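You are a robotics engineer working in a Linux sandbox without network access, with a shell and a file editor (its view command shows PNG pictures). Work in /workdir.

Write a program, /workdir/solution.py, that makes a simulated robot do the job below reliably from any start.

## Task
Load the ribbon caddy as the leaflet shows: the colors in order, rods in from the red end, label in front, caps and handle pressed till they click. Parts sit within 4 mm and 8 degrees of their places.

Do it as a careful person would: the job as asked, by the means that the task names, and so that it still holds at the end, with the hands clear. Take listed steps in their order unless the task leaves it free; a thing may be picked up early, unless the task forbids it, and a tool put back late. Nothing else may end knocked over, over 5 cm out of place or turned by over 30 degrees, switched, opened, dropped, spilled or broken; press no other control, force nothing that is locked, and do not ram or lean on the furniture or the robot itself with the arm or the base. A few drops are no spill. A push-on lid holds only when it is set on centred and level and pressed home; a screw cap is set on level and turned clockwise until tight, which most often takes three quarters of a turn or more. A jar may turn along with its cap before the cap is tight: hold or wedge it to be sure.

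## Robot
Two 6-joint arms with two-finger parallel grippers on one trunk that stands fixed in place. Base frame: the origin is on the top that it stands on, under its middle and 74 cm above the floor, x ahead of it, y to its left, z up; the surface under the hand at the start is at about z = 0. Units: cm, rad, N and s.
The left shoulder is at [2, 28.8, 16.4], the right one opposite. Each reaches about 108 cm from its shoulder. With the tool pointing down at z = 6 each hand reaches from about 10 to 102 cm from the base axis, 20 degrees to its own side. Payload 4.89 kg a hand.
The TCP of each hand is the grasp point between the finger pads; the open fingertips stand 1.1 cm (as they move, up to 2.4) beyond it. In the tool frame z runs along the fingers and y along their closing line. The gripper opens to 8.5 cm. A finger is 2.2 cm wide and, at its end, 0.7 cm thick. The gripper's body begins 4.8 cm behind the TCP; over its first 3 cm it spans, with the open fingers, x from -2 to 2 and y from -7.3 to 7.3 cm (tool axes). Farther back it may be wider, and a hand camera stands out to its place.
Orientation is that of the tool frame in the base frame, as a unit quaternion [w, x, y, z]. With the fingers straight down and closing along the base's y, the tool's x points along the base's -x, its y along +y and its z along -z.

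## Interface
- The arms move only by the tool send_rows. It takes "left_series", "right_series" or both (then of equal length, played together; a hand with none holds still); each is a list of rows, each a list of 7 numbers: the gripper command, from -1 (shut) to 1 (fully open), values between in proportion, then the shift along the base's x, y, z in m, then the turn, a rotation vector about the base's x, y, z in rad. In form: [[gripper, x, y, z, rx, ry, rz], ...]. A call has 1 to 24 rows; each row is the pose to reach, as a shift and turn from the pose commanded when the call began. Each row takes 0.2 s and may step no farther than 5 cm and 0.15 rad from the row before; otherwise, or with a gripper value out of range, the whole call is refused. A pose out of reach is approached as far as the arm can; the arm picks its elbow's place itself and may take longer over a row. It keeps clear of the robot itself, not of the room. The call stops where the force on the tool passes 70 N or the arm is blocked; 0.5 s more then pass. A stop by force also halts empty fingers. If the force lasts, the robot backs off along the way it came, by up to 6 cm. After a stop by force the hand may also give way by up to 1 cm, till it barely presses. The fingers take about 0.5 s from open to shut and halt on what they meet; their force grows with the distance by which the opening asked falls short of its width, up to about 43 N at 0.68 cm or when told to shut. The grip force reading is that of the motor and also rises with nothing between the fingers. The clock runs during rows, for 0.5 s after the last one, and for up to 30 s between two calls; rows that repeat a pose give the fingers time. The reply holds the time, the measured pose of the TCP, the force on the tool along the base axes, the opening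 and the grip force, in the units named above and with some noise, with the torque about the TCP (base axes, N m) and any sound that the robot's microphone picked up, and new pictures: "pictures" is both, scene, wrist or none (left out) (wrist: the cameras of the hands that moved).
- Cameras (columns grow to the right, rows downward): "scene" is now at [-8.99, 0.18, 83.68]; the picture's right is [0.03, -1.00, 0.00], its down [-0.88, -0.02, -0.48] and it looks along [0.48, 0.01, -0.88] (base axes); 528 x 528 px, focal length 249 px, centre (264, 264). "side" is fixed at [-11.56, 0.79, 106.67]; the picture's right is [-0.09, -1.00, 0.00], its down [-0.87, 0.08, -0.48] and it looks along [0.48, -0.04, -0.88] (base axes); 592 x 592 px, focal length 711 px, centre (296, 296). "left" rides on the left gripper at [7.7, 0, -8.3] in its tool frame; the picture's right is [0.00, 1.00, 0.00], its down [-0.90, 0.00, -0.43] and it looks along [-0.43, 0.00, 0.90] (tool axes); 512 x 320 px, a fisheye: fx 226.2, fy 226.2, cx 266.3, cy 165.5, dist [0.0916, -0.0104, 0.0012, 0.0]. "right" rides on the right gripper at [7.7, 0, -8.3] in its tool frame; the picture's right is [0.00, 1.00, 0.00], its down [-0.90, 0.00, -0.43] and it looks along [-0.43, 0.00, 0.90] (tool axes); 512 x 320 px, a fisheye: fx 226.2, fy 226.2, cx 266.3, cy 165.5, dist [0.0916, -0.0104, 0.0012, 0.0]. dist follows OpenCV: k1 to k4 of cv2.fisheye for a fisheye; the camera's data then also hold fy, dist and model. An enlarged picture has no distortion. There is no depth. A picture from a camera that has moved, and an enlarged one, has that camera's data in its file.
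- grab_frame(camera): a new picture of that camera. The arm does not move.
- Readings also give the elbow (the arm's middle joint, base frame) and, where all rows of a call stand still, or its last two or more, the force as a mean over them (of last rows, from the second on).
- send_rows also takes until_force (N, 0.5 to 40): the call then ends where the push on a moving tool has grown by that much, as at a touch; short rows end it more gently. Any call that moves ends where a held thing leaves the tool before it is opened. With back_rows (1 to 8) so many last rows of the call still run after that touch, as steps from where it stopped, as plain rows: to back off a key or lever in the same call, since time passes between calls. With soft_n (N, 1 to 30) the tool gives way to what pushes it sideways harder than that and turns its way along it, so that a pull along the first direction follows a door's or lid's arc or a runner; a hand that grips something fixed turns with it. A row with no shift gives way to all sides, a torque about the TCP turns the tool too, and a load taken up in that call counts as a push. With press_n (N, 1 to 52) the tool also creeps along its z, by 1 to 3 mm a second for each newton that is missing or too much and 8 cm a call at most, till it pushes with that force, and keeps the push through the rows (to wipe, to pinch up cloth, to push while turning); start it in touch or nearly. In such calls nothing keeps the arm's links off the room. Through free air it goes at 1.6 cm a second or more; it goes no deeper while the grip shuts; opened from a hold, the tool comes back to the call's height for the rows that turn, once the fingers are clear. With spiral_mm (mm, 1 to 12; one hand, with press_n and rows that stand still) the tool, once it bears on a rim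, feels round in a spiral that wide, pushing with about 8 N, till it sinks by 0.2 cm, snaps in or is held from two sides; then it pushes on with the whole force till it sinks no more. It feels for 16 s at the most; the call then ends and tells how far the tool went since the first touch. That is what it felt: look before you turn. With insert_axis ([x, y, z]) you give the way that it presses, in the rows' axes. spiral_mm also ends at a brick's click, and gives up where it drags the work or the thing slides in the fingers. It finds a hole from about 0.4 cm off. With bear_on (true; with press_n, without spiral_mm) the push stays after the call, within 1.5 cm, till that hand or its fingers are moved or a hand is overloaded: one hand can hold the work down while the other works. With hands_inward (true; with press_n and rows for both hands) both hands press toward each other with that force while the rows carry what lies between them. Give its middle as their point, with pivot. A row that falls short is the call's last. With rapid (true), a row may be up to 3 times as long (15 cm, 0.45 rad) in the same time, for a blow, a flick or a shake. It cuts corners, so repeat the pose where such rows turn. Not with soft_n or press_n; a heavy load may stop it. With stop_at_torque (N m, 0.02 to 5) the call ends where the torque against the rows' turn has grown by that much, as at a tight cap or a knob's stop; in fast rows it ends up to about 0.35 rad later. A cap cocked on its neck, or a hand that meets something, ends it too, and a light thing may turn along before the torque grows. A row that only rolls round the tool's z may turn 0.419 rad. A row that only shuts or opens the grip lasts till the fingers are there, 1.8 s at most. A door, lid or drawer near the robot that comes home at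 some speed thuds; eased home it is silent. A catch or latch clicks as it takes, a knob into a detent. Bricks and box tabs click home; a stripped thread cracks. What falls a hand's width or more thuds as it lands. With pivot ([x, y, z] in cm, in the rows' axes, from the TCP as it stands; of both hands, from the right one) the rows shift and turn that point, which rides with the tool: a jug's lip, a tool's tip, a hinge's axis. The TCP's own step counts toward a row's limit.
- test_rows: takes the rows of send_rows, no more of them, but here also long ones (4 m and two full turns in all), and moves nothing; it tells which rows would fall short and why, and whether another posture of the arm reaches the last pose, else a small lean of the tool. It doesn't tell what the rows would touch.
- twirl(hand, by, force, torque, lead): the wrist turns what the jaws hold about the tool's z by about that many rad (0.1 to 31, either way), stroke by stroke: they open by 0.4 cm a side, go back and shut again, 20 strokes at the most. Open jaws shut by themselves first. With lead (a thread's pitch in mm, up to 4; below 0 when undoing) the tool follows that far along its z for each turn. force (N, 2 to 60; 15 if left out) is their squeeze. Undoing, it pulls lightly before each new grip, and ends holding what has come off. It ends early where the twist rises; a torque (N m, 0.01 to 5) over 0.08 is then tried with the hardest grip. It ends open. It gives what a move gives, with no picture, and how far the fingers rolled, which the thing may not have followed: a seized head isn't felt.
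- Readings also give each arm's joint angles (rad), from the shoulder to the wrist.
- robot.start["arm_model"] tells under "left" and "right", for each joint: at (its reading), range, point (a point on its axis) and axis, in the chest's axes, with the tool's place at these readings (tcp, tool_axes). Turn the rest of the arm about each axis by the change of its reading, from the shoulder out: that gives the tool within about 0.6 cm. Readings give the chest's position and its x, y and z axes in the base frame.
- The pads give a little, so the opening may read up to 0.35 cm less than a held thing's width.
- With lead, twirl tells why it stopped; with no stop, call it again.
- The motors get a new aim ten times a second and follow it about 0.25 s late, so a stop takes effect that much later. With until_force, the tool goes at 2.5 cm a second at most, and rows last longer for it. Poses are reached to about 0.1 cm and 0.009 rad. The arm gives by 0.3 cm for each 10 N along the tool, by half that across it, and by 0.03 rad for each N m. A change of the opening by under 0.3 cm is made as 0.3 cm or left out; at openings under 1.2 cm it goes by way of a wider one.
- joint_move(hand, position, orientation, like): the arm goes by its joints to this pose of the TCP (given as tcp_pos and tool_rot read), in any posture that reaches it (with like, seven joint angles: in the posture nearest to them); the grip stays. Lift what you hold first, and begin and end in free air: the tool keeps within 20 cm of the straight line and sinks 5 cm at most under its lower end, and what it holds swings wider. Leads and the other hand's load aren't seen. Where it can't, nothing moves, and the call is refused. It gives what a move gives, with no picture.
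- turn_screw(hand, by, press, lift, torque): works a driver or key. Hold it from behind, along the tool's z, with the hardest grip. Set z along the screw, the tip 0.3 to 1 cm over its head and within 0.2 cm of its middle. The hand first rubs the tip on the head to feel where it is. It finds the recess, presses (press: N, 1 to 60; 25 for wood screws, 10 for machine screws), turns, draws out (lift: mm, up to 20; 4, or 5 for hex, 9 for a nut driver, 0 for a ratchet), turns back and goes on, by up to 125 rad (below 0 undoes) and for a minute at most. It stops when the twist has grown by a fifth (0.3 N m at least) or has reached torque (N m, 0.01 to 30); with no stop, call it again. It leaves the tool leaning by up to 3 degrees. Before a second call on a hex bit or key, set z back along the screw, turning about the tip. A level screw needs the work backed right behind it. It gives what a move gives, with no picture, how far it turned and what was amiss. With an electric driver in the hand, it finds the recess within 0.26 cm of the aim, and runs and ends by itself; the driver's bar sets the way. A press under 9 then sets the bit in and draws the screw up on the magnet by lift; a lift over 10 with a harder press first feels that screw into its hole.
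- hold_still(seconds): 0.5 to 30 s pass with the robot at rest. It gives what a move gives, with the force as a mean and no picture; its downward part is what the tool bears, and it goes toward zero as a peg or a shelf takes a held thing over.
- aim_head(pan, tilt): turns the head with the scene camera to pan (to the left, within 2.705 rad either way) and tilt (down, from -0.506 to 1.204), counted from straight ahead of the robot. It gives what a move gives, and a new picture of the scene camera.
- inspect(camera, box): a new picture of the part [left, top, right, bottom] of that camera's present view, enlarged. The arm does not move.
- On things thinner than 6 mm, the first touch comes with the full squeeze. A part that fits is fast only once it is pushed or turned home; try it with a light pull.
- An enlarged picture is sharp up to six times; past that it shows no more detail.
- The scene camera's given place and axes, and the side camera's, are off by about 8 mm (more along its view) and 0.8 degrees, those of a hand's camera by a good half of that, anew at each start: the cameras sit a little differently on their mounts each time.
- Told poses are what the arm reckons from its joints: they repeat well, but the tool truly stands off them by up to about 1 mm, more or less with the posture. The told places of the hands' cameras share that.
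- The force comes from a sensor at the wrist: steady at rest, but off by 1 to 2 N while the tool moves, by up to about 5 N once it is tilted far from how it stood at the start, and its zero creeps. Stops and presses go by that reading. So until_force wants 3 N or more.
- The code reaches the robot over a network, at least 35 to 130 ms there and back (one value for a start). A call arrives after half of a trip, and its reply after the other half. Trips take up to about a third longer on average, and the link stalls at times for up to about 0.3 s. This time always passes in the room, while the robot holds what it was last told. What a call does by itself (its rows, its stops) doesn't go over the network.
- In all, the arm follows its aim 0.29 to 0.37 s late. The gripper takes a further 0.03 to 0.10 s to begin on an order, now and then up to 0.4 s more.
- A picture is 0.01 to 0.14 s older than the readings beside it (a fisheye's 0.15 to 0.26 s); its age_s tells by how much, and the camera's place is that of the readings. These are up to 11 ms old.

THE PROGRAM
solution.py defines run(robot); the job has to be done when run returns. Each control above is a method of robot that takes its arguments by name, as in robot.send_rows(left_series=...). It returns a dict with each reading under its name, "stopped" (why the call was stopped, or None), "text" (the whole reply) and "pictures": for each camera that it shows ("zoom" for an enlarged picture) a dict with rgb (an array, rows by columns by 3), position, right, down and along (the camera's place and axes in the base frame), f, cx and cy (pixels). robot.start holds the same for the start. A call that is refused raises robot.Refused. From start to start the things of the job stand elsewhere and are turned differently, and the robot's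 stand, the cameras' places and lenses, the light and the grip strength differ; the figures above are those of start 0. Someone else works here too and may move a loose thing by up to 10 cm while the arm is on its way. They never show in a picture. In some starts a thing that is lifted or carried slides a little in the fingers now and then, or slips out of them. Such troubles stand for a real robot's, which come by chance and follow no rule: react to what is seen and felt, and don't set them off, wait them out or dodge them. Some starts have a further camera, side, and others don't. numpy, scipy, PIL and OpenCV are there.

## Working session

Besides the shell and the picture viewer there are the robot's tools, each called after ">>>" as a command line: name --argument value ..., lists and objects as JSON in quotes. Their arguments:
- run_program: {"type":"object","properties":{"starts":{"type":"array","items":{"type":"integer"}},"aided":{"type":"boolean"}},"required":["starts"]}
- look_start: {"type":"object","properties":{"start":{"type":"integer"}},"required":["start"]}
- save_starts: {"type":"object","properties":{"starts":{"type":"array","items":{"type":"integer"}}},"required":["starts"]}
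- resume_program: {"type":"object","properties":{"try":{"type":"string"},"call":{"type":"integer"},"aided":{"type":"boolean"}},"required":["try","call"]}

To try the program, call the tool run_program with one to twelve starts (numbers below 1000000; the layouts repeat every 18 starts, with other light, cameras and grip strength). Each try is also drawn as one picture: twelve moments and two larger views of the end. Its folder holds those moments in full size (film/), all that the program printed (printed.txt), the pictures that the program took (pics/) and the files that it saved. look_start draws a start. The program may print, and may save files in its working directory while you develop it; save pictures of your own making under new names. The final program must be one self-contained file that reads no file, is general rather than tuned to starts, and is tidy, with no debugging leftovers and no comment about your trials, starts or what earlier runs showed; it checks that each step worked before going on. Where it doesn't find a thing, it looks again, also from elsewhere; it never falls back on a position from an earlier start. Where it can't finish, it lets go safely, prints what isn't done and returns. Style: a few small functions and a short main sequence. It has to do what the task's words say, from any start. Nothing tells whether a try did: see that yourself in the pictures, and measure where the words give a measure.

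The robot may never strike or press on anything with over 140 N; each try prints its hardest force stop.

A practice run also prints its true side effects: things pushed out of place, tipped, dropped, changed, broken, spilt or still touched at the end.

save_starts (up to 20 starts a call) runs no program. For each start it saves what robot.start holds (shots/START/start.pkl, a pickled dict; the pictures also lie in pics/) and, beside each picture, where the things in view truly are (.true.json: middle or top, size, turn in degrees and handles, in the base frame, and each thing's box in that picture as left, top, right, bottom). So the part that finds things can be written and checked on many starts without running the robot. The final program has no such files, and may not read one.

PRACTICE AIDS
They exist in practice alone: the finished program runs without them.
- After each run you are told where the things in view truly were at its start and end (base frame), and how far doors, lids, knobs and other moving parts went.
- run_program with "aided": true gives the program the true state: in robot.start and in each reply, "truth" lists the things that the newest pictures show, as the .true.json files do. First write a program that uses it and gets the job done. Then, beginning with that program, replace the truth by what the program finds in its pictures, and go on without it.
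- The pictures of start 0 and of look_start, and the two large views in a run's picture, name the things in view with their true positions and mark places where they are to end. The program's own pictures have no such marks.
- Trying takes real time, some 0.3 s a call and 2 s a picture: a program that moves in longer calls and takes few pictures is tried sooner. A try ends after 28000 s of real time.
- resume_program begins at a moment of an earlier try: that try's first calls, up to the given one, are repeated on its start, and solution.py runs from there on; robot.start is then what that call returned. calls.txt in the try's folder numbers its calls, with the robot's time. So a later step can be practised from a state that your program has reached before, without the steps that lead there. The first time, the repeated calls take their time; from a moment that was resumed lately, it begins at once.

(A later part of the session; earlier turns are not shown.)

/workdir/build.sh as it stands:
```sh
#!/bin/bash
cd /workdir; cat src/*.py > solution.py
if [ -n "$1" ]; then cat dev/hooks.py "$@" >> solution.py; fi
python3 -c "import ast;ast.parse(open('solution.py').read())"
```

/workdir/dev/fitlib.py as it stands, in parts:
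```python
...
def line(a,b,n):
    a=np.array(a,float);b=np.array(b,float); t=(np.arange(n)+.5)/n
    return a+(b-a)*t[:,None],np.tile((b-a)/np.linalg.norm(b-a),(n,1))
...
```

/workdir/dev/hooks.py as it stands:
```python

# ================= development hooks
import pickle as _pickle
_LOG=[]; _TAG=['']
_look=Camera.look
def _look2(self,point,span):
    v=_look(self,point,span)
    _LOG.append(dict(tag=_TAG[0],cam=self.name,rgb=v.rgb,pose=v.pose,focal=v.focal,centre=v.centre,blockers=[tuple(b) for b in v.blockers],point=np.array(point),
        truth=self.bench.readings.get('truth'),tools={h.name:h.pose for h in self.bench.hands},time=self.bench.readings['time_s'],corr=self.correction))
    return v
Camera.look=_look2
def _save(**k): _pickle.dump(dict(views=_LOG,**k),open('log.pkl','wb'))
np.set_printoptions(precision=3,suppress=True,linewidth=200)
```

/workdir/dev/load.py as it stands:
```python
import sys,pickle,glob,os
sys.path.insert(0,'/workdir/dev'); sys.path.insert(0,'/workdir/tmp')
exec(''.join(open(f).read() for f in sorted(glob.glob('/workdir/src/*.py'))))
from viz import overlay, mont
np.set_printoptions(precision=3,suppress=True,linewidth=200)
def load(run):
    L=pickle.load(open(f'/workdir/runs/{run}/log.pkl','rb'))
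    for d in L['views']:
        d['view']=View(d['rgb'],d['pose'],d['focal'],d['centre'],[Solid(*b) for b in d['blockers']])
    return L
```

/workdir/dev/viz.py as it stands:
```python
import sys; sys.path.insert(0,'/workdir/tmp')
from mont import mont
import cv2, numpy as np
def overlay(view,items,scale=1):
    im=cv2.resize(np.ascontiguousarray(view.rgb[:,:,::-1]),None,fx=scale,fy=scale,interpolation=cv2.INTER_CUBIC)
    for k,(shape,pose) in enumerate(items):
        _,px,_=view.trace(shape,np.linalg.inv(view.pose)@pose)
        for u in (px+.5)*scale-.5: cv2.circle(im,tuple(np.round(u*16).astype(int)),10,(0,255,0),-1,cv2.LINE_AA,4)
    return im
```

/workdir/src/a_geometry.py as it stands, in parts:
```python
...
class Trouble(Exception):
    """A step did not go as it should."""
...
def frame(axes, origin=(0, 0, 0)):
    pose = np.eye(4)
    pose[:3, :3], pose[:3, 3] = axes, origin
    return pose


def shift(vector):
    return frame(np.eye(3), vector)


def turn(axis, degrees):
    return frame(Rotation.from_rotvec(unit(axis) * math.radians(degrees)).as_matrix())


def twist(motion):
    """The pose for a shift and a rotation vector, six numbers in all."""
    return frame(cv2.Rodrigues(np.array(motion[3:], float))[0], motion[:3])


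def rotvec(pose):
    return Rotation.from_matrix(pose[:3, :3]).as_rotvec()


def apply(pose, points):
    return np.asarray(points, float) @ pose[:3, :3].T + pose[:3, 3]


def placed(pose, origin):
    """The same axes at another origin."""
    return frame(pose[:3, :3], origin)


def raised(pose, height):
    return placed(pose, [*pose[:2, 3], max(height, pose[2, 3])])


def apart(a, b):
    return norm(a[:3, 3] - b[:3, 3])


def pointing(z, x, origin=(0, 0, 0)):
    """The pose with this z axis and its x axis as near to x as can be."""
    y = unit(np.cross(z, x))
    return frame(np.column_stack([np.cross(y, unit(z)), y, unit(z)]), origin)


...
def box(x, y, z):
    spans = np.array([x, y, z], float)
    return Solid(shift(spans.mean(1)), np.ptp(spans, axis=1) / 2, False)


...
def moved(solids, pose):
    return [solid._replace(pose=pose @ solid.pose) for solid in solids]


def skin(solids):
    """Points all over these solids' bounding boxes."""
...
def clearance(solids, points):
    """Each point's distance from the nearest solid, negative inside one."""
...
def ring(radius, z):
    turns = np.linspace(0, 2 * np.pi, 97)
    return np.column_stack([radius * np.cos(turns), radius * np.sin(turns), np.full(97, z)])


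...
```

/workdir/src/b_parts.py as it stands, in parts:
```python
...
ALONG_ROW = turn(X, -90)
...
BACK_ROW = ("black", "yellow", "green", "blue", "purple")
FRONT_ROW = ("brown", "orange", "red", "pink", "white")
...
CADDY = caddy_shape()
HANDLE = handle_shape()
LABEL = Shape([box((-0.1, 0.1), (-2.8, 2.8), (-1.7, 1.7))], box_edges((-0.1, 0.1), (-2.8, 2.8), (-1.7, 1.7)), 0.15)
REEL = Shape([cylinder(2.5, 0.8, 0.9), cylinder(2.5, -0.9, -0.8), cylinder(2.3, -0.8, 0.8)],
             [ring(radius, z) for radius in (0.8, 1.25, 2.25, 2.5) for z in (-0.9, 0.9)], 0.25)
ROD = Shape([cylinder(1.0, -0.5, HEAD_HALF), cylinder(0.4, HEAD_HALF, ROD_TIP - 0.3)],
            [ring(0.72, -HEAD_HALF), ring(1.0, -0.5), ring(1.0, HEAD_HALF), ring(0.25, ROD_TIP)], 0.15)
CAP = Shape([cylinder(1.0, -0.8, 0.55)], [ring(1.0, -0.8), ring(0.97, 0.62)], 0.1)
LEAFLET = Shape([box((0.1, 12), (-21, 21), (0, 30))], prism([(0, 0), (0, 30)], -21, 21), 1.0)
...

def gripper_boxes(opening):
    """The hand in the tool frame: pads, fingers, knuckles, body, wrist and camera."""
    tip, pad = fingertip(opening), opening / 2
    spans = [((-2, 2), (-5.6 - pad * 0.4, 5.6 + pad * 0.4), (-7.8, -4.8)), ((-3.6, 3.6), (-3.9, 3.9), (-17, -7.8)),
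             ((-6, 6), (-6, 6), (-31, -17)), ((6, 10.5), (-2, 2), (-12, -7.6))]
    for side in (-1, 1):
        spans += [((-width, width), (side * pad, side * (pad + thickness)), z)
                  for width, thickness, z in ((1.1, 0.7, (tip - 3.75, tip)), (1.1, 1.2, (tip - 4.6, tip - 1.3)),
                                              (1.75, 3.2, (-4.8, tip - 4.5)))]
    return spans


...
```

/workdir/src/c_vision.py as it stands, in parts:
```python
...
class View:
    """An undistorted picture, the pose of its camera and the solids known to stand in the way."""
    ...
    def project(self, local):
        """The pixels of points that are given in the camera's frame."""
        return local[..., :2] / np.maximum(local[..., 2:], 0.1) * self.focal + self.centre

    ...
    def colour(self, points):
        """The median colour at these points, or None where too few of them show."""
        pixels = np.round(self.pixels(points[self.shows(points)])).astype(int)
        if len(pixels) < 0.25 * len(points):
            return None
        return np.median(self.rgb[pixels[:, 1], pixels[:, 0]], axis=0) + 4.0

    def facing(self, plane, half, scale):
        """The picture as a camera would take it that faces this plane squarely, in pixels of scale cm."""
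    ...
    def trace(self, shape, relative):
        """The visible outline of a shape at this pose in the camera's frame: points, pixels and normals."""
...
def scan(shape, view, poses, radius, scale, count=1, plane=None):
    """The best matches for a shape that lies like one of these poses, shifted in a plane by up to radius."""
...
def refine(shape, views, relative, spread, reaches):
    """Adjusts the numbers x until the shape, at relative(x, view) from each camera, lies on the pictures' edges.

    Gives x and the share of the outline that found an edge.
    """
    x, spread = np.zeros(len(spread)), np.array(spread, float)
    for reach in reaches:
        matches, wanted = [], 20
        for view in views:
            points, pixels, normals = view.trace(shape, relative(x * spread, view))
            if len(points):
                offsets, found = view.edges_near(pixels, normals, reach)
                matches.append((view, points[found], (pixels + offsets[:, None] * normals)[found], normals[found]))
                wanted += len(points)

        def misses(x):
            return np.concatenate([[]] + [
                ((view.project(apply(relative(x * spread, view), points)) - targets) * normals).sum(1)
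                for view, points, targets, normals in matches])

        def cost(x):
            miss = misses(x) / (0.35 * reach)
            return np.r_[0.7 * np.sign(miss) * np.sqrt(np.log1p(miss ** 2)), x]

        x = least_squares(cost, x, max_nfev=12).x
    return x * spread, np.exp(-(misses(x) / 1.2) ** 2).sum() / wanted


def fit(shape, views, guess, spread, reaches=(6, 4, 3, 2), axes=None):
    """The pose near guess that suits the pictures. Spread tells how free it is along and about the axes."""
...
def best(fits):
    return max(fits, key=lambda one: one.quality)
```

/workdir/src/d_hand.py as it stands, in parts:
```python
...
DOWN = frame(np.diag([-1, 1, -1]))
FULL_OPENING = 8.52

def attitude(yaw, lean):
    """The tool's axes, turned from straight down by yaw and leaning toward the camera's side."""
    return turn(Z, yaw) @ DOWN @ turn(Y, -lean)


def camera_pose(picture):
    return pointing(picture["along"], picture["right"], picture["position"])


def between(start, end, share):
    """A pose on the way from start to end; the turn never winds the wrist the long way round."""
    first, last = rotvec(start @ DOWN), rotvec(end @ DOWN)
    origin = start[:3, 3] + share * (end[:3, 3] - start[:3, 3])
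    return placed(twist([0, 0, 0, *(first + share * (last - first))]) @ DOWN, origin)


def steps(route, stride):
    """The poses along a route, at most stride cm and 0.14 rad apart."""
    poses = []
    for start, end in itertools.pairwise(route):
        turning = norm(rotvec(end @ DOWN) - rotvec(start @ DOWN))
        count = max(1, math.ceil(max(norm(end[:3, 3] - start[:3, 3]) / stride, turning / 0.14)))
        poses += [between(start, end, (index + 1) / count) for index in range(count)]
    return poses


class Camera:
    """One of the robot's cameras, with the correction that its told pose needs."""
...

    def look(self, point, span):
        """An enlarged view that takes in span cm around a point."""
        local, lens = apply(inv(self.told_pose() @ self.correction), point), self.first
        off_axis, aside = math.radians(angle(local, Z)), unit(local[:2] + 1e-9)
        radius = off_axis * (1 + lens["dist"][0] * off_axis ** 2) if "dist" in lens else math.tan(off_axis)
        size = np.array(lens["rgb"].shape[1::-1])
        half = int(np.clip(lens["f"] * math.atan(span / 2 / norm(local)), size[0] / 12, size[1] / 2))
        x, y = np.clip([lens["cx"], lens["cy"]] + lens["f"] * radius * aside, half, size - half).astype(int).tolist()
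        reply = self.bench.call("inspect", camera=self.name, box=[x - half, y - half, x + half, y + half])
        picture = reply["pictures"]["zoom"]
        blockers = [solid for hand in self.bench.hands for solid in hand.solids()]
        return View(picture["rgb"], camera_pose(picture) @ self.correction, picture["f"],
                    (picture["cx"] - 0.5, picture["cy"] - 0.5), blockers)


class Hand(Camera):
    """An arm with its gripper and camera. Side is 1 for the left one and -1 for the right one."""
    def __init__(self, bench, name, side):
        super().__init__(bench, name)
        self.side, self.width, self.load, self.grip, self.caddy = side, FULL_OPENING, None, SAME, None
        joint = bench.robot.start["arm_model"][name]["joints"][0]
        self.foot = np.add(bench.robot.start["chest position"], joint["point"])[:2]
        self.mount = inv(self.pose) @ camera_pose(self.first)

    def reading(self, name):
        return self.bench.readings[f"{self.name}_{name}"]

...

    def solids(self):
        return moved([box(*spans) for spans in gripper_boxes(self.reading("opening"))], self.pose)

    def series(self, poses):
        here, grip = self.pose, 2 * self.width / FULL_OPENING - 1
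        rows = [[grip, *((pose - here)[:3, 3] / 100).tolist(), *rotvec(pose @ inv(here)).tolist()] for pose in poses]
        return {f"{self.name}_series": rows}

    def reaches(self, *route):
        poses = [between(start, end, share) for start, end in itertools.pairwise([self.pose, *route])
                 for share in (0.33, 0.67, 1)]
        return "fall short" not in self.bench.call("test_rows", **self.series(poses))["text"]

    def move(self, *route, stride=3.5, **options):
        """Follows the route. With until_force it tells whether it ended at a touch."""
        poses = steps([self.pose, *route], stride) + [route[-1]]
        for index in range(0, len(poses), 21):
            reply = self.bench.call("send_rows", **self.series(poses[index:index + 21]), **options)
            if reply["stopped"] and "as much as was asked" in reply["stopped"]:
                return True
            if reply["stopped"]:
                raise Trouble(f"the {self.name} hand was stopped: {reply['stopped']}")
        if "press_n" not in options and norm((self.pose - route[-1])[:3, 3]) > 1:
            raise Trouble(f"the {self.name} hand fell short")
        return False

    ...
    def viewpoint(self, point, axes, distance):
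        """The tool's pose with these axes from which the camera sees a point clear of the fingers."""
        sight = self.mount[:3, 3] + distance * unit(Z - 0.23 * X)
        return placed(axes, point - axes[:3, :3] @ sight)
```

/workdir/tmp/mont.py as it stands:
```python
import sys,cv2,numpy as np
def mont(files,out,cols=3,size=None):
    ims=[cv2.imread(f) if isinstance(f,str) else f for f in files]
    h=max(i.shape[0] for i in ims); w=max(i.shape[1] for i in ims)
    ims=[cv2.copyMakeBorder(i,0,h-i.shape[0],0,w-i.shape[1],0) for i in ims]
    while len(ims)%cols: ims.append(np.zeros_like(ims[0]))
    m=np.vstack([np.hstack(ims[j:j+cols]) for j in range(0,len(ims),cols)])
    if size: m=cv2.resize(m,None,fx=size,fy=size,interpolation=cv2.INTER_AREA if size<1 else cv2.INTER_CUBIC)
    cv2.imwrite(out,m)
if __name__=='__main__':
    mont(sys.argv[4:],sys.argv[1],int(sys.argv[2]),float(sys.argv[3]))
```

```bash
cd /workdir && python3 - <<'EOF'
p='src/d_hand.py'; s=open(p).read()
s=s.replace('''        joint = bench.robot.start["arm_model"][name]["joints"][0]
        self.foot = np.add(bench.robot.start["chest position"], joint["point"])[:2]
''','''        self.foot = np.add(bench.readings["chest position"], bench.readings["arm_model"][name]["point"][0])[:2]
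''')
s=s.replace('''    def solids(self):
        return moved([box(*spans) for spans in gripper_boxes(self.reading("opening"))], self.pose)
''','''    def solids(self):
        return moved(gripper(self.reading("opening")), self.pose)

    def bulk(self, width):
        """Points all over the hand and what it holds, in the tool's frame."""
        return skin(gripper(width) + (moved(self.load.kind.shape.solids, self.grip) if self.load else []))
''')
s=s.replace('''    def reaches(self, *route):
''','''    def reaches(self, *route):
        if any(norm(apply(pose, -WRIST * Z)[:2] - self.foot) < 19 for pose in steps([self.pose, *route], 5)):
            return False
''')
s=s.replace("FULL_OPENING = 8.52","FULL_OPENING, WRIST = 8.52, 24.2")
s=s.replace("norm((self.pose - route[-1])[:3, 3]) > 1","apart(self.pose, route[-1]) > 1")
s=s.replace("max(norm(end[:3, 3] - start[:3, 3]) / stride","max(apart(start, end) / stride")
s=s.replace('''        blockers = [solid for hand in self.bench.hands for solid in hand.solids()]
''','''        blockers = [solid for hand in self.bench.hands for solid in hand.solids()] + list(blockers)
''').replace("def look(self, point, span):","def look(self, point, span, blockers=()):")
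open(p,'w').write(s)
p='src/b_parts.py'; s=open(p).read()
s=s.replace("def gripper_boxes(opening):","def gripper(opening):").replace("    return spans\n","    return [box(*span) for span in spans]\n")
open(p,'w').write(s)
p='dev/hooks.py'; s=open(p).read()
s=s.replace("def _look2(self,point,span):\n    v=_look(self,point,span)","def _look2(self,point,span,blockers=()):\n    v=_look(self,point,span,blockers)")
open(p,'w').write(s)
EOF
cat > src/e_parts.py <<'EOF'
# ---------------------------------------------------------------- telling the parts apart

Kind = namedtuple("Kind", "shape rests top spread least stands")

# Each ribbon's colour as a share of the white of its reel's hub.
RIBBONS = {"black": (0.38, 0.39, 0.43), "yellow": (1.0, 0.92, 0.44), "green": (0.49, 0.75, 0.55),
           "blue": (0.47, 0.69, 1.0), "purple": (0.65, 0.52, 0.88), "brown": (0.62, 0.5, 0.45),
           "orange": (1.02, 0.67, 0.46), "red": (0.89, 0.4, 0.49), "pink": (1.05, 0.78, 0.92),
           "white": (1.05, 1.07, 1.12)}


def spun(pose, period, pitch):
    return [turn(Z, degrees) @ pose for degrees in np.arange(0, period, pitch)]


REELS = Kind(REEL, [shift(1.7 * Z)], 2.6, [0.5, 0.5, 0.6, 0.15, 0.15, 0.001], 0.45, [])
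CAPS = Kind(CAP, [shift(1.6 * Z)], 2.2, [0.5, 0.5, 0.1, 0.01, 0.01, 0.001], 0.3, [])
RODS = Kind(ROD, spun(shift(2.4 * Z) @ ALONG_ROW @ shift(-10 * Z), 360, 3), 2.4, [0.5, 0.1, 0.5, 0.01, 0.03, 0.001],
            0.55, [box((-0.9, 0.9), (-0.3, 1.6), (4, 17))])
HANDLES = Kind(HANDLE, spun(shift(1.5 * Z), 180, 3), 2.2, [0.5, 0.5, 0.4, 0.01, 0.01, 0.03], 0.45, [])
LABELS = Kind(LABEL, spun(shift(2.8 * Z), 180, 6), 4.5, [0.5, 0.5, 0.1, 0.01, 0.05, 0.05], 0.35,
              [box((-0.9, 0.9), (-3.4, 3.4), (-2, -0.8))])


class Part:
    """A loose part. Its pose is None while it is held or lost."""

    def __init__(self, name, kind):
        self.name, self.kind, self.pose, self.seated = name, kind, None, False


def ribbon(view, pose):
    """The colour of the reel at this pose, or None where it isn't clear."""
    face = math.copysign(0.9, apply(inv(pose), view.pose[:3, 3])[2])
    band, hub = (view.colour(apply(pose, ring(radius, face))) for radius in (1.75, 1.03))
    if band is None or hub is None:
        return None
    misses = {name: norm(np.log(band / hub / shares)) for name, shares in RIBBONS.items()}
    name = min(misses, key=misses.get)
    return name if misses[name] < 0.25 else None


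def sightings(view, kind, centre, radius, count):
    """Fits of the parts of a kind that lie within radius of a point, the best first."""
    origin = shift([*centre[:2], 0])
    poses = [origin @ rest for rest in kind.rests]
    roughs = scan(kind.shape, view, poses, radius, 0.1, count, origin @ shift(kind.top * Z))
    fits = [fit(kind.shape, [view], rough.pose, kind.spread) for rough in roughs if rough.quality > 0.2]
    return sorted((one for one in fits if one.quality > kind.least), key=lambda one: -one.quality)


EOF
git init -q 2>/dev/null; rm -f src/e_bench.py; cat > src/f_bench.py <<'EOF'
# ---------------------------------------------------------------- the workplace

class Bench:
    """The robot and what it knows of the things before it."""

    def __init__(self, robot):
        self.robot, self.readings = robot, dict(robot.start)
        self.left, self.right = self.hands = Hand(self, "left", 1), Hand(self, "right", -1)
        self.head = Camera(self, "scene")
        self.caddy, self.fixtures = None, []
        self.reels = [Part(f"{colour} reel", REELS) for colour in BACK_ROW + FRONT_ROW]
        self.rods, self.caps = [Part("rod", RODS) for _ in range(2)], [Part("cap", CAPS) for _ in range(2)]
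        self.handle, self.label = Part("handle", HANDLES), Part("label", LABELS)
        self.parts = [*self.reels, *self.rods, *self.caps, self.handle, self.label]

    def call(self, control, **arguments):
        reply = getattr(self.robot, control)(**arguments)
        self.readings.update(reply)
        return reply

    def other(self, hand):
        return self.left if hand is self.right else self.right

    def obstacles(self, hand, ignore=None):
        solids = self.other(hand).solids()
        if self.caddy is not None:
            solids += moved(CADDY.solids + self.fixtures, self.caddy)
        for part in self.parts:
            if part.pose is not None and part is not ignore:
                solids += moved(part.kind.shape.solids + ([] if part.seated else part.kind.stands), part.pose)
        return solids

    def room(self, hand, poses, width=None, ignore=None):
        """The least gap between the hand, at any of these poses, and the things around it."""
        bulk, solids = hand.bulk(width or hand.reading("opening")), self.obstacles(hand, ignore)
        return min(min(clearance(solids, apply(pose, bulk)).min(), apply(pose, bulk)[:, 2].min() + 1) for pose in poses)

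    def route(self, hand, goal, *onward):
        """The lowest way through free air to a goal from which the onward poses are in reach, or None."""
        wanted = min(1.5, self.room(hand, [hand.pose, goal]) - 0.1)
        middle = placed(between(hand.pose, goal, 0.5), [*(hand.foot + (30, -16 * hand.side)), 0])
        for stops in ([hand.pose, goal], [hand.pose, middle, goal]):
            for height in (7, 12, 17, 23, 30):
                route = [raised(stop, height) for stop in stops] + [goal]
                if self.room(hand, steps([hand.pose, *route], 2.5)) > wanted:
                    if hand.reaches(*route, *onward):
                        return route
                    break
        return None

    def travel(self, hand, *goals):
        """Takes the hand to the first of these goals that is free and in reach."""
        for goal in goals:
            route = self.room(hand, [goal]) > 0.1 and self.route(hand, goal)
            if route:
                hand.move(*route)
                return goal
        raise Trouble(f"the {hand.name} hand finds no free way")

    def park(self, hand):
        self.travel(hand, *(placed(attitude(-yaw * hand.side, 0), [38, 46 * hand.side, 24]) for yaw in (45, 0)))

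    def regard(self, hand, point, distance, span):
        """Moves a hand's camera over a point and takes a view of it."""
        poses = [hand.viewpoint(point, attitude(-yaw * hand.side, lean), distance)
                 for lean in (0, 20) for yaw in (0, 45, -45, 90, -90, -135)]
        self.travel(hand, *(pose for pose in poses if self.room(hand, [pose]) > 2))
        return hand.look(point, span, moved(CADDY.solids + self.fixtures, self.caddy))


def upright(pose):
    return pointing(Z, pose[:3, 0], [*pose[:2, 3], 0])


def sight_caddy(view, guess, radius):
    """The caddy's pose as one view shows it."""
    turns = range(-30, 31, 3) if radius > 10 else (-3, -1.5, 0, 1.5, 3)
    poses = [guess @ turn(Z, degrees) for degrees in turns]
    rough = scan(CADDY, view, poses, radius, 0.2, plane=guess @ shift(5 * Z))[0].pose
    return best(fit(CADDY, [view], rough @ shift(x * X), [1, 1, 1, 0.02, 0.02, 0.02], (10, 6, 4, 3, 2))
                for x in (-0.6, 0, 0.6))


def find_caddy(bench):
    """Finds the caddy roughly with the head's camera, and the leaflet and the wall behind it."""
    for middle, span in (([33, 0, 3], 70), ([33, 20, 3], 70), ([33, -20, 3], 70)):
        seen = sight_caddy(bench.head.look(middle, span), shift([*middle[:2], 0]), 25)
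        if seen.quality > 0.5:
            break
    else:
        raise Trouble("the caddy is not in sight")
    guess = seen.pose @ shift(14.7 * X) @ turn(Y, 30)
    view = bench.head.look(apply(guess, 12 * Z), 75)
    rough = scan(LEAFLET, view, [guess], 15, 0.25, plane=guess @ shift(15 * Z) @ turn(Y, -90))[0].pose
    leaflet = fit(LEAFLET, [view], rough, [1, 1, 0.5, 0.01, 0.02, 0.03], (10, 6, 4, 3)).pose
    bench.caddy = upright(seen.pose)
    bench.fixtures = [box((34.5, 60), (-150, 150), (0, 150)), *moved(LEAFLET.solids, inv(seen.pose) @ leaflet)]


def calibrate(bench, hand):
    """Views the caddy from several sides; finds the hand camera's correction and the caddy's pose."""
    caddy, seen_from = bench.caddy, []
    for yaw, lean, aside in ((0, -10, 10), (0, -10, -10), (0, 20, 0), (90, 25, 0), (-90, 0, 0)):
        middle = apply(caddy, 4 * Z)
        bench.travel(hand, hand.viewpoint(middle + aside * hand.side * Y, attitude(-yaw * hand.side, lean), 30))
        view = hand.look(middle, 30)
        seen = sight_caddy(view, caddy, 2 if seen_from else 6)
        if seen.quality > 0.5:
            caddy = upright(seen.pose)
            seen_from.append((view, *view.trace(CADDY, inv(view.pose) @ seen.pose)[:2]))
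    if len(seen_from) < 3:
        raise Trouble(f"the {hand.name} camera does not see the caddy well")

    def unpack(x):
        x = x * [0.5, 0.5, 0.5, 0.01, 0.01, 0.01, 3, 3, 0.05, 0.001, 0.001, 0.1]
        return twist(x[:6]), caddy @ twist(x[6:])

    def cost(x):
        correction, pose = unpack(x)
        misses = [view.project(apply(inv(view.pose @ correction) @ pose, points)) - pixels
                  for view, points, pixels in seen_from]
        return np.r_[0.15 * np.concatenate(misses).ravel(), x]

    hand.correction, hand.caddy = unpack(least_squares(cost, np.zeros(12)).x)
    bench.caddy = hand.caddy


EOF
cat > dev/gather.py <<'EOF'
def run(robot):
    b=Bench(robot)
    T=robot.start['truth']; T=T['things'] if isinstance(T,dict) else T
    try:
        for h in b.hands: b.park(h)
        _TAG[0]='scene'
        find_caddy(b); print('leaf',b.fixtures[1].pose[:3,3])
        for h in b.hands:
            _TAG[0]='cal'
            calibrate(b,h); print(h.name,h.caddy[:3,3],rotvec(h.caddy),h.correction[:3,3],rotvec(h.correction))
            _TAG[0]='tile'
            for x,y in ([(-12,0),(10,0)] if h.side<0 else [])+[(9,18),(9,36),(-11,36),(-11,18)]:
                try: b.regard(h,apply(b.caddy,[x,y*h.side,2]),32,32)
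                except Trouble as e: print(x,y,e)
            b.park(h)
    finally: _save(caddy=b.caddy,truth=T)
EOF
./build.sh dev/gather.py && cat > tmp/t2.py <<'EOF'
exec(open('/workdir/dev/load.py').read())
import time
class R: start=pickle.load(open('/workdir/shots/0/start.pkl','rb'))
b=Bench(R); b.caddy=shift([30,0,0])
for p in b.parts: p.pose=shift([30,20,2])
t=time.time(); print(len(b.left.bulk(5)),b.room(b.left,[b.left.pose]*10),time.time()-t, len(b.obstacles(b.left)))
for r in ('007_start0','007_start6','007_start13'):
    L=load(r); v0=L['views'][0]['view']; seen=sight_caddy(v0,shift([33,0,0]),25); view=L['views'][4]['view']
    guess = seen.pose @ shift(14.7 * X) @ turn(Y, 30)
    rough = scan(LEAFLET, view, [guess], 15, 0.25, plane=guess @ shift(15 * Z) @ turn(Y, -90))[0]
    f = fit(LEAFLET, [view], rough.pose, [1, 1, 0.5, 0.01, 0.02, 0.03], (10, 6, 4, 3)); print(seen.quality,rough.quality,f.quality,(inv(seen.pose)@f.pose)[:3,3])
EOF
python3 tmp/t2.py
```

```text
1360 24.734701224453726 0.07230973243713379 64
0.7955980598842138 0.8848702311515808 0.9003932487564381 [14.554  0.003  0.555]
0.8688919131872863 0.8668554425239563 0.9021248097784171 [14.276  5.637  0.667]
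0.8645416664647757 0.8645092844963074 0.8813789409557599 [14.53  -0.018  0.721]
```

```bash
cd /workdir && sed -i 's/\[38, 46 \* hand.side, 24\]/[38, 46 * hand.side, 30]/' src/f_bench.py && ./build.sh dev/gather.py
```

```text
(no output)
```

>>> run_program --starts '[18,24,31,29,22]' --aided true

```text
start 18: the program ran to its end; ended at 92 s after 71 calls; force stops 0; side effects: none; picture: runs/008_start18/film.png
truly, at the start (base frame, cm): purple satin reel middle [28.0, -19.7, 1.7], turned -90.0 degrees; blue satin reel middle [29.0, 15.3, 1.7], turned 73.0 degrees; green satin reel middle [30.9, -34.4, 1.7], turned 121.0 degrees; yellow satin reel middle [37.0, 13.8, 1.7], turned -90.0 degrees; black satin reel middle [39.3, -22.6, 1.7], turned 45.0 degrees; white satin reel middle [14.7, 28.5, 1.7], turned 116.0 degrees; pink satin reel middle [40.7, -31.3, 1.7], turned -138.0 degrees; red satin reel middle [36.6, 30.7, 1.4], turned -134.0 degrees; orange satin reel middle [25.4, -26.2, 1.7], turned -87.0 degrees; brown satin reel middle [43.3, 22.6, 1.4], turned -172.0 degrees; red headed rod middle [18.6, -2.9, 2.4], turned -180.0 degrees; red headed rod middle [15.0, -2.9, 2.4], turned -180.0 degrees; caddy label middle [18.0, -20.2, 2.8], turned -90.0 degrees; white rod cap middle [18.0, 12.3, 1.6], turned -90.0 degrees; white rod cap middle [17.0, 17.0, 1.6], turned 149.0 degrees; caddy handle middle [39.7, -2.7, 1.5], turned -90.0 degrees
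truly, at the end (base frame, cm): purple satin reel middle [28.0, -19.7, 1.7], turned -90.0 degrees; blue satin reel middle [29.0, 15.3, 1.7], turned 73.0 degrees; green satin reel middle [30.9, -34.4, 1.7], turned 121.0 degrees; yellow satin reel middle [37.0, 13.8, 1.7], turned -90.0 degrees; black satin reel middle [39.3, -22.6, 1.7], turned 45.0 degrees; white satin reel middle [14.7, 28.5, 1.7], turned 116.0 degrees; pink satin reel middle [40.7, -31.3, 1.7], turned -138.0 degrees; red satin reel middle [36.6, 30.7, 1.4], turned -134.0 degrees; orange satin reel middle [25.4, -26.2, 1.7], turned -87.0 degrees; brown satin reel middle [43.3, 22.6, 1.4], turned -172.0 degrees; red headed rod middle [18.6, -2.9, 2.4], turned -180.0 degrees; red headed rod middle [15.0, -2.9, 2.4], turned -180.0 degrees; caddy label middle [18.0, -20.2, 2.8], turned -90.0 degrees; white rod cap middle [18.0, 12.3, 1.6], turned -90.0 degrees; white rod cap middle [17.0, 17.0, 1.6], turned 149.0 degrees; caddy handle middle [39.7, -2.7, 1.5], turned -90.0 degrees
leaf [27.342 -0.005 10.514]
left [29.574 -2.647  0.094] [ 0.001 -0.003  0.004] [ 0.012 -0.039 -0.33 ] [-0.001 -0.004  0.001]
-11 36 the left hand was stopped: stopped in row 17 (left hand): the arm was blocked (forearm on something outside); the commanded pose is now the measured one
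right [29.455 -2.669  0.059] [-0.     0.    -0.001] [ 0.028 -0.012  0.348] [-0.001 -0.006 -0.   ]

start 24: the program ran to its end; ended at 91 s after 78 calls; force stops 0; side effects: none; picture: runs/008_start24/film.png
truly, at the start (base frame, cm): purple satin reel middle [31.5, -8.6, 1.7], turned 94.0 degrees; blue satin reel middle [31.2, 31.5, 1.7], turned 147.0 degrees; green satin reel middle [17.2, -15.3, 1.4], turned 79.0 degrees; yellow satin reel middle [42.0, 28.8, 1.7], turned -90.0 degrees; black satin reel middle [42.7, -6.7, 1.7], turned -109.0 degrees; white satin reel middle [31.0, 41.1, 1.7], turned 65.0 degrees; pink satin reel middle [46.0, -15.1, 1.7], turned 169.0 degrees; red satin reel middle [41.6, 37.2, 1.7], turned -143.0 degrees; orange satin reel middle [31.4, -20.1, 1.6], turned 93.0 degrees; brown satin reel middle [19.9, 41.8, 1.7], turned -176.0 degrees; red headed rod middle [23.6, 12.1, 2.4], turned -180.0 degrees; red headed rod middle [20.0, 12.1, 2.4], turned -180.0 degrees; caddy label middle [23.0, -5.2, 2.8], turned -90.0 degrees; white rod cap middle [24.5, 28.5, 1.6], turned 57.0 degrees; white rod cap middle [24.7, 33.3, 1.6], turned -150.0 degrees; caddy handle middle [44.7, 12.3, 1.5], turned -90.0 degrees
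truly, at the end (base frame, cm): purple satin reel middle [31.5, -8.6, 1.7], turned 94.0 degrees; blue satin reel middle [31.2, 31.5, 1.7], turned 147.0 degrees; green satin reel middle [17.2, -15.3, 1.4], turned 79.0 degrees; yellow satin reel middle [42.0, 28.8, 1.7], turned -90.0 degrees; black satin reel middle [42.7, -6.7, 1.7], turned -109.0 degrees; white satin reel middle [31.0, 41.1, 1.7], turned 65.0 degrees; pink satin reel middle [46.0, -15.1, 1.7], turned 169.0 degrees; red satin reel middle [41.6, 37.2, 1.7], turned -143.0 degrees; orange satin reel middle [31.4, -20.1, 1.6], turned 93.0 degrees; brown satin reel middle [19.9, 41.8, 1.7], turned -176.0 degrees; red headed rod middle [23.6, 12.1, 2.4], turned -180.0 degrees; red headed rod middle [20.0, 12.1, 2.4], turned -180.0 degrees; caddy label middle [23.0, -5.2, 2.8], turned -90.0 degrees; white rod cap middle [24.5, 28.5, 1.6], turned 57.0 degrees; white rod cap middle [24.7, 33.3, 1.6], turned -150.0 degrees; caddy handle middle [44.7, 12.3, 1.5], turned -90.0 degrees
leaf [27.066  5.717 10.635]
left [34.547 12.206 -0.038] [-0.001 -0.     0.003] [0.153 0.06  0.759] [-0.005  0.007  0.001]
-11 18 the left hand finds no free way
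right [34.573 12.236  0.01 ] [ 0.    -0.    -0.001] [-0.077 -0.259 -0.827] [ 0.006 -0.     0.004]

start 31: the program crashed; ended at 22 s after 20 calls; force stops 0; side effects: none; picture: runs/008_start31/film.png
truly, at the start (base frame, cm): purple satin reel middle [33.0, -24.7, 1.7], turned -90.0 degrees; blue satin reel middle [35.3, 8.5, 1.7], turned -171.0 degrees; green satin reel middle [17.4, -35.0, 1.5], turned -78.0 degrees; yellow satin reel middle [45.1, 10.7, 1.7], turned -95.0 degrees; black satin reel middle [42.0, -24.2, 1.7], turned -90.0 degrees; white satin reel middle [32.5, 16.3, 1.7], turned -21.0 degrees; pink satin reel middle [42.4, -40.5, 1.5], turned -63.0 degrees; red satin reel middle [44.1, 21.2, 1.7], turned -52.0 degrees; orange satin reel middle [40.6, -32.3, 1.7], turned 67.0 degrees; brown satin reel middle [17.0, 25.6, 1.3], turned 22.0 degrees; red headed rod middle [23.6, -7.9, 2.4], turned -180.0 degrees; red headed rod middle [20.0, -7.9, 2.4], turned -180.0 degrees; caddy label middle [23.0, -25.2, 2.8], turned -90.0 degrees; white rod cap middle [23.0, 7.3, 1.6], turned -90.0 degrees; white rod cap middle [23.0, 11.8, 1.6], turned -90.0 degrees; caddy handle middle [47.7, -8.2, 0.8], turned -93.0 degrees
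truly, at the end (base frame, cm): purple satin reel middle [33.0, -24.7, 1.7], turned -90.0 degrees; blue satin reel middle [35.3, 8.5, 1.7], turned -171.0 degrees; green satin reel middle [17.4, -35.0, 1.5], turned -78.0 degrees; yellow satin reel middle [45.1, 10.7, 1.7], turned -95.0 degrees; black satin reel middle [42.0, -24.2, 1.7], turned -90.0 degrees; white satin reel middle [32.5, 16.3, 1.7], turned -21.0 degrees; pink satin reel middle [42.4, -40.5, 1.5], turned -63.0 degrees; red satin reel middle [44.1, 21.2, 1.7], turned -52.0 degrees; orange satin reel middle [40.6, -32.3, 1.7], turned 67.0 degrees; brown satin reel middle [17.0, 25.6, 1.3], turned 22.0 degrees; red headed rod middle [23.6, -7.9, 2.4], turned -180.0 degrees; red headed rod middle [20.0, -7.9, 2.4], turned -180.0 degrees; caddy label middle [23.0, -25.2, 2.8], turned -90.0 degrees; white rod cap middle [23.0, 7.3, 1.6], turned -90.0 degrees; white rod cap middle [23.0, 11.8, 1.6], turned -90.0 degrees; caddy handle middle [47.7, -8.2, 0.8], turned -93.0 degrees
leaf [27.282  0.002 10.7  ]
Traceback (most recent call last):
  File "solution.py", line 739, in run
    calibrate(b,h); print(h.name,h.caddy[:3,3],rotvec(h.caddy),h.correction[:3,3],rotvec(h.correction))
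    ~~~~~~~~~^^^^^
  File "solution.py", line 694, in calibrate
    bench.travel(hand, hand.viewpoint(middle + aside * hand.side * Y, attitude(-yaw * hand.side, lean), 30))
    ~~~~~~~~~~~~^^^^^^^^^^^^^^^^^^^^^^^^^^^^^^^^^^^^^^^^^^^^^^^^^^^^^^^^^^^^^^^^^^^^^^^^^^^^^^^^^^^^^^^^^^^^
  File "solution.py", line 647, in travel
    raise Trouble(f"the {hand.name} hand finds no free way")
<run_path>.Trouble: the left hand finds no free way

start 29: the program ran to its end; ended at 88 s after 77 calls; force stops 0; side effects: none; picture: runs/008_start29/film.png
truly, at the start (base frame, cm): purple satin reel middle [32.2, -18.2, 1.7], turned -97.0 degrees; blue satin reel middle [34.2, 19.5, 1.7], turned 83.0 degrees; green satin reel middle [18.8, -21.6, 1.7], turned -85.0 degrees; yellow satin reel middle [42.0, 18.8, 1.7], turned -90.0 degrees; black satin reel middle [39.8, -16.7, 1.7], turned 118.0 degrees; white satin reel middle [17.7, 33.2, 1.5], turned -135.0 degrees; pink satin reel middle [41.5, -24.2, 1.7], turned -90.0 degrees; red satin reel middle [40.6, 31.6, 1.7], turned -59.0 degrees; orange satin reel middle [19.5, -31.1, 1.4], turned -5.0 degrees; brown satin reel middle [16.9, 20.5, 1.4], turned 58.0 degrees; red headed rod middle [23.6, 2.1, 2.4], turned -180.0 degrees; red headed rod middle [20.0, 2.1, 2.4], turned -180.0 degrees; caddy label middle [23.0, -15.2, 2.8], turned -90.0 degrees; white rod cap middle [23.0, 17.3, 1.6], turned -90.0 degrees; white rod cap middle [23.0, 21.8, 1.6], turned -90.0 degrees; caddy handle middle [44.7, 2.3, 1.5], turned -90.0 degrees
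truly, at the end (base frame, cm): purple satin reel middle [32.2, -18.2, 1.7], turned -97.0 degrees; blue satin reel middle [34.2, 19.5, 1.7], turned 83.0 degrees; green satin reel middle [18.8, -21.6, 1.7], turned -85.0 degrees; yellow satin reel middle [42.0, 18.8, 1.7], turned -90.0 degrees; black satin reel middle [39.8, -16.7, 1.7], turned 118.0 degrees; white satin reel middle [17.7, 33.2, 1.5], turned -135.0 degrees; pink satin reel middle [41.5, -24.2, 1.7], turned -90.0 degrees; red satin reel middle [40.6, 31.6, 1.7], turned -59.0 degrees; orange satin reel middle [19.5, -31.1, 1.4], turned -5.0 degrees; brown satin reel middle [16.9, 20.5, 1.4], turned 58.0 degrees; red headed rod middle [23.6, 2.1, 2.4], turned -180.0 degrees; red headed rod middle [20.0, 2.1, 2.4], turned -180.0 degrees; caddy label middle [23.0, -15.2, 2.8], turned -90.0 degrees; white rod cap middle [23.0, 17.3, 1.6], turned -90.0 degrees; white rod cap middle [23.0, 21.8, 1.6], turned -90.0 degrees; caddy handle middle [44.7, 2.3, 1.5], turned -90.0 degrees
leaf [27.968  3.023 10.611]
left [34.535  2.323 -0.013] [ 0. -0. -0.] [ 0.357 -0.328 -0.22 ] [ 0.001 -0.005  0.002]
-11 18 the left hand finds no free way
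right [34.622  2.34  -0.003] [ 0.    -0.    -0.002] [-0.265  0.302 -0.546] [ 0.008 -0.002  0.001]

start 22: the program ran to its end; ended at 96 s after 72 calls; force stops 0; side effects: none; picture: runs/008_start22/film.png
truly, at the start (base frame, cm): purple satin reel middle [26.0, -14.3, 1.7], turned -177.0 degrees; blue satin reel middle [25.4, 19.1, 1.7], turned 23.0 degrees; green satin reel middle [15.3, -26.2, 1.7], turned 45.0 degrees; yellow satin reel middle [33.6, 19.0, 1.7], turned -55.0 degrees; black satin reel middle [35.9, -18.1, 1.7], turned 33.0 degrees; white satin reel middle [33.8, 28.8, 1.7], turned -98.0 degrees; pink satin reel middle [41.1, -26.7, 1.7], turned 91.0 degrees; red satin reel middle [41.6, 34.5, 1.5], turned -101.0 degrees; orange satin reel middle [23.7, -22.9, 1.7], turned -48.0 degrees; brown satin reel middle [16.0, 33.8, 1.7], turned 14.0 degrees; red headed rod middle [18.6, 2.1, 2.4], turned -180.0 degrees; red headed rod middle [15.0, 2.1, 2.4], turned -180.0 degrees; caddy label middle [18.0, -15.2, 2.8], turned -90.0 degrees; white rod cap middle [18.0, 17.3, 1.6], turned -90.0 degrees; white rod cap middle [16.4, 23.3, 1.6], turned -172.0 degrees; caddy handle middle [39.7, 2.3, 1.5], turned -90.0 degrees
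truly, at the end (base frame, cm): purple satin reel middle [26.0, -14.3, 1.7], turned -177.0 degrees; blue satin reel middle [25.4, 19.1, 1.7], turned 23.0 degrees; green satin reel middle [15.3, -26.2, 1.7], turned 45.0 degrees; yellow satin reel middle [33.6, 19.0, 1.7], turned -55.0 degrees; black satin reel middle [35.9, -18.1, 1.7], turned 33.0 degrees; white satin reel middle [33.8, 28.8, 1.7], turned -98.0 degrees; pink satin reel middle [41.1, -26.7, 1.7], turned 91.0 degrees; red satin reel middle [41.6, 34.5, 1.5], turned -101.0 degrees; orange satin reel middle [23.7, -22.9, 1.7], turned -48.0 degrees; brown satin reel middle [16.0, 33.8, 1.7], turned 14.0 degrees; red headed rod middle [18.6, 2.1, 2.4], turned -180.0 degrees; red headed rod middle [15.0, 2.1, 2.4], turned -180.0 degrees; caddy label middle [18.0, -15.2, 2.8], turned -90.0 degrees; white rod cap middle [18.0, 17.3, 1.6], turned -90.0 degrees; white rod cap middle [16.4, 23.3, 1.6], turned -172.0 degrees; caddy handle middle [39.7, 2.3, 1.5], turned -90.0 degrees
leaf [27.331 -0.009 10.6  ]
left [29.496  2.325 -0.048] [ 0.    -0.    -0.003] [-0.348  0.343  0.679] [-0.002 -0.005 -0.009]
right [29.479  2.381  0.068] [-0.  0. -0.] [-0.327 -0.256  0.344] [-0.003  0.002 -0.004]
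```

```bash
cd /workdir && cat runs/008_start18/calls.txt | sed -n 22,42p | tr '\n' ';'; echo; tail -8 runs/008_start31/calls.txt | tr '\n' ';'; echo; sed -n 28,45p runs/008_start24/calls.txt | tr '\n' ';'; ls runs/008_start18/film; python3 tmp/mont.py tmp/m.png 3 1 runs/008_start18/film/0[3-8]*.png
```

```text
22 28.3 s inspect;23 28.7 s test_rows;24 32.4 s send_rows;25 32.5 s inspect;26 32.7 s test_rows;27 35.2 s send_rows;28 35.3 s inspect;29 36.4 s test_rows;30 40.2 s send_rows;31 40.4 s test_rows;32 42.9 s send_rows;33 43.0 s inspect;34 43.1 s test_rows;35 46.6 s send_rows;36 46.8 s test_rows;37 50.1 s send_rows;38 50.2 s inspect;39 50.5 s test_rows;40 53.1 s send_rows;41 53.1 s inspect;42 53.5 s test_rows;
13 14.9 s test_rows;14 17.2 s send_rows;15 17.3 s inspect;16 17.9 s test_rows;17 21.6 s send_rows;18 21.7 s inspect;19 22.0 s test_rows;20 22.1 s test_rows;
28 36.0 s inspect;29 36.2 s test_rows;30 38.7 s send_rows;31 38.9 s inspect;32 39.2 s test_rows;33 39.6 s test_rows;34 39.9 s test_rows;35 40.3 s test_rows;36 40.6 s test_rows;37 41.0 s test_rows;38 41.8 s test_rows;39 42.4 s test_rows;40 42.7 s test_rows;41 42.8 s test_rows;42 45.4 s send_rows;43 45.6 s test_rows;44 49.7 s send_rows;45 49.9 s inspect;00_0s.png
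01_7s.png
02_21s.png
03_26s.png
04_32s.png
05_47s.png
06_53s.png
07_65s.png
08_71s.png
09_77s.png
10_92s.png
11_92s.png
```

View /workdir/tmp/m.png

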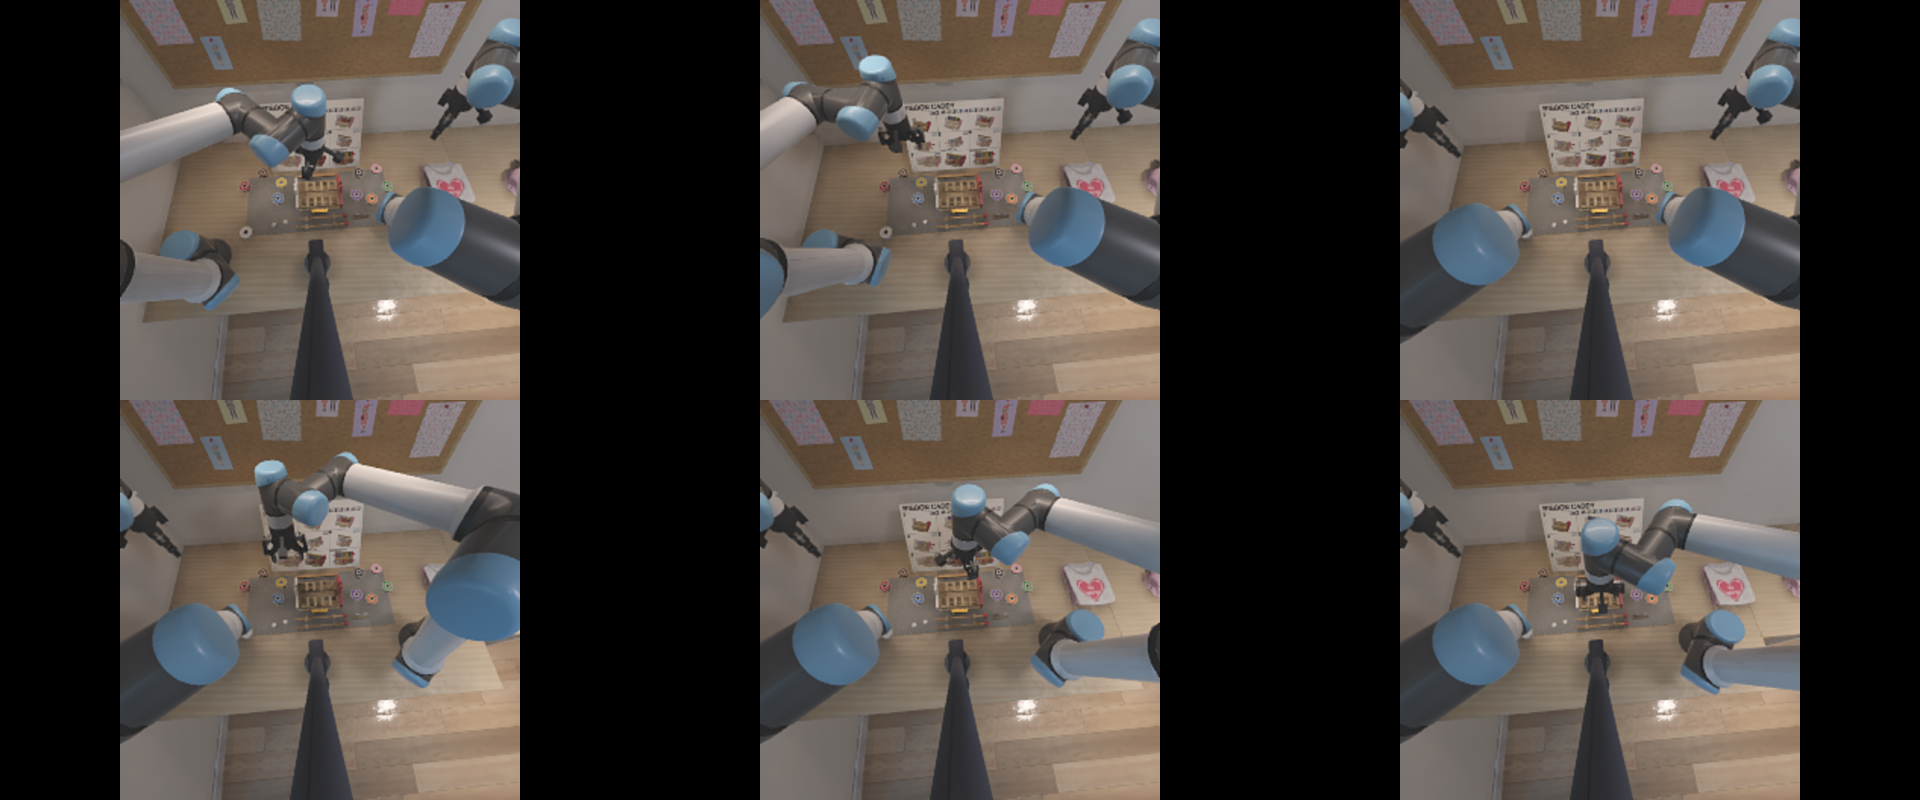

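```bash
cd /workdir && cat > tmp/t2.py <<'EOF'
exec(open('/workdir/dev/load.py').read())
ims=[]
for r,k in (('008_start18',0),('008_start24',6),('008_start31',13)):
    L=load(r)
    S=pickle.load(open(f'shots/{k}/start.pkl','rb'))
    for c in ('scene','side'):
        if c not in S['pictures']: continue
        p=S['pictures'][c]; v=View(p['rgb'],camera_pose(p),p['f'],(p['cx']-.5,p['cy']-.5))
        f=v.facing(shift([*L['caddy'][:2,3],0])@turn(Z,-90),90,0.35)
        im=np.ascontiguousarray(f.rgb[:,:,::-1]*f.valid[...,None]).astype(np.uint8)
        for y in range(-80,81,10):
            u=f.pixels(L['caddy'][:3,3]+[60,y,0]).astype(int); cv2.line(im,(u[0],0),(u[0],20),(0,255,0),1); cv2.putText(im,str(y),(u[0]-8,32),0,.35,(0,255,0))
            if y in(50,60,70): cv2.line(im,(u[0],0),(u[0],520),(0,255,0),1)
        ims.append(im); break
mont(ims,'tmp/m.png',3)
EOF
python3 tmp/t2.py
```

```text
(no output)
```

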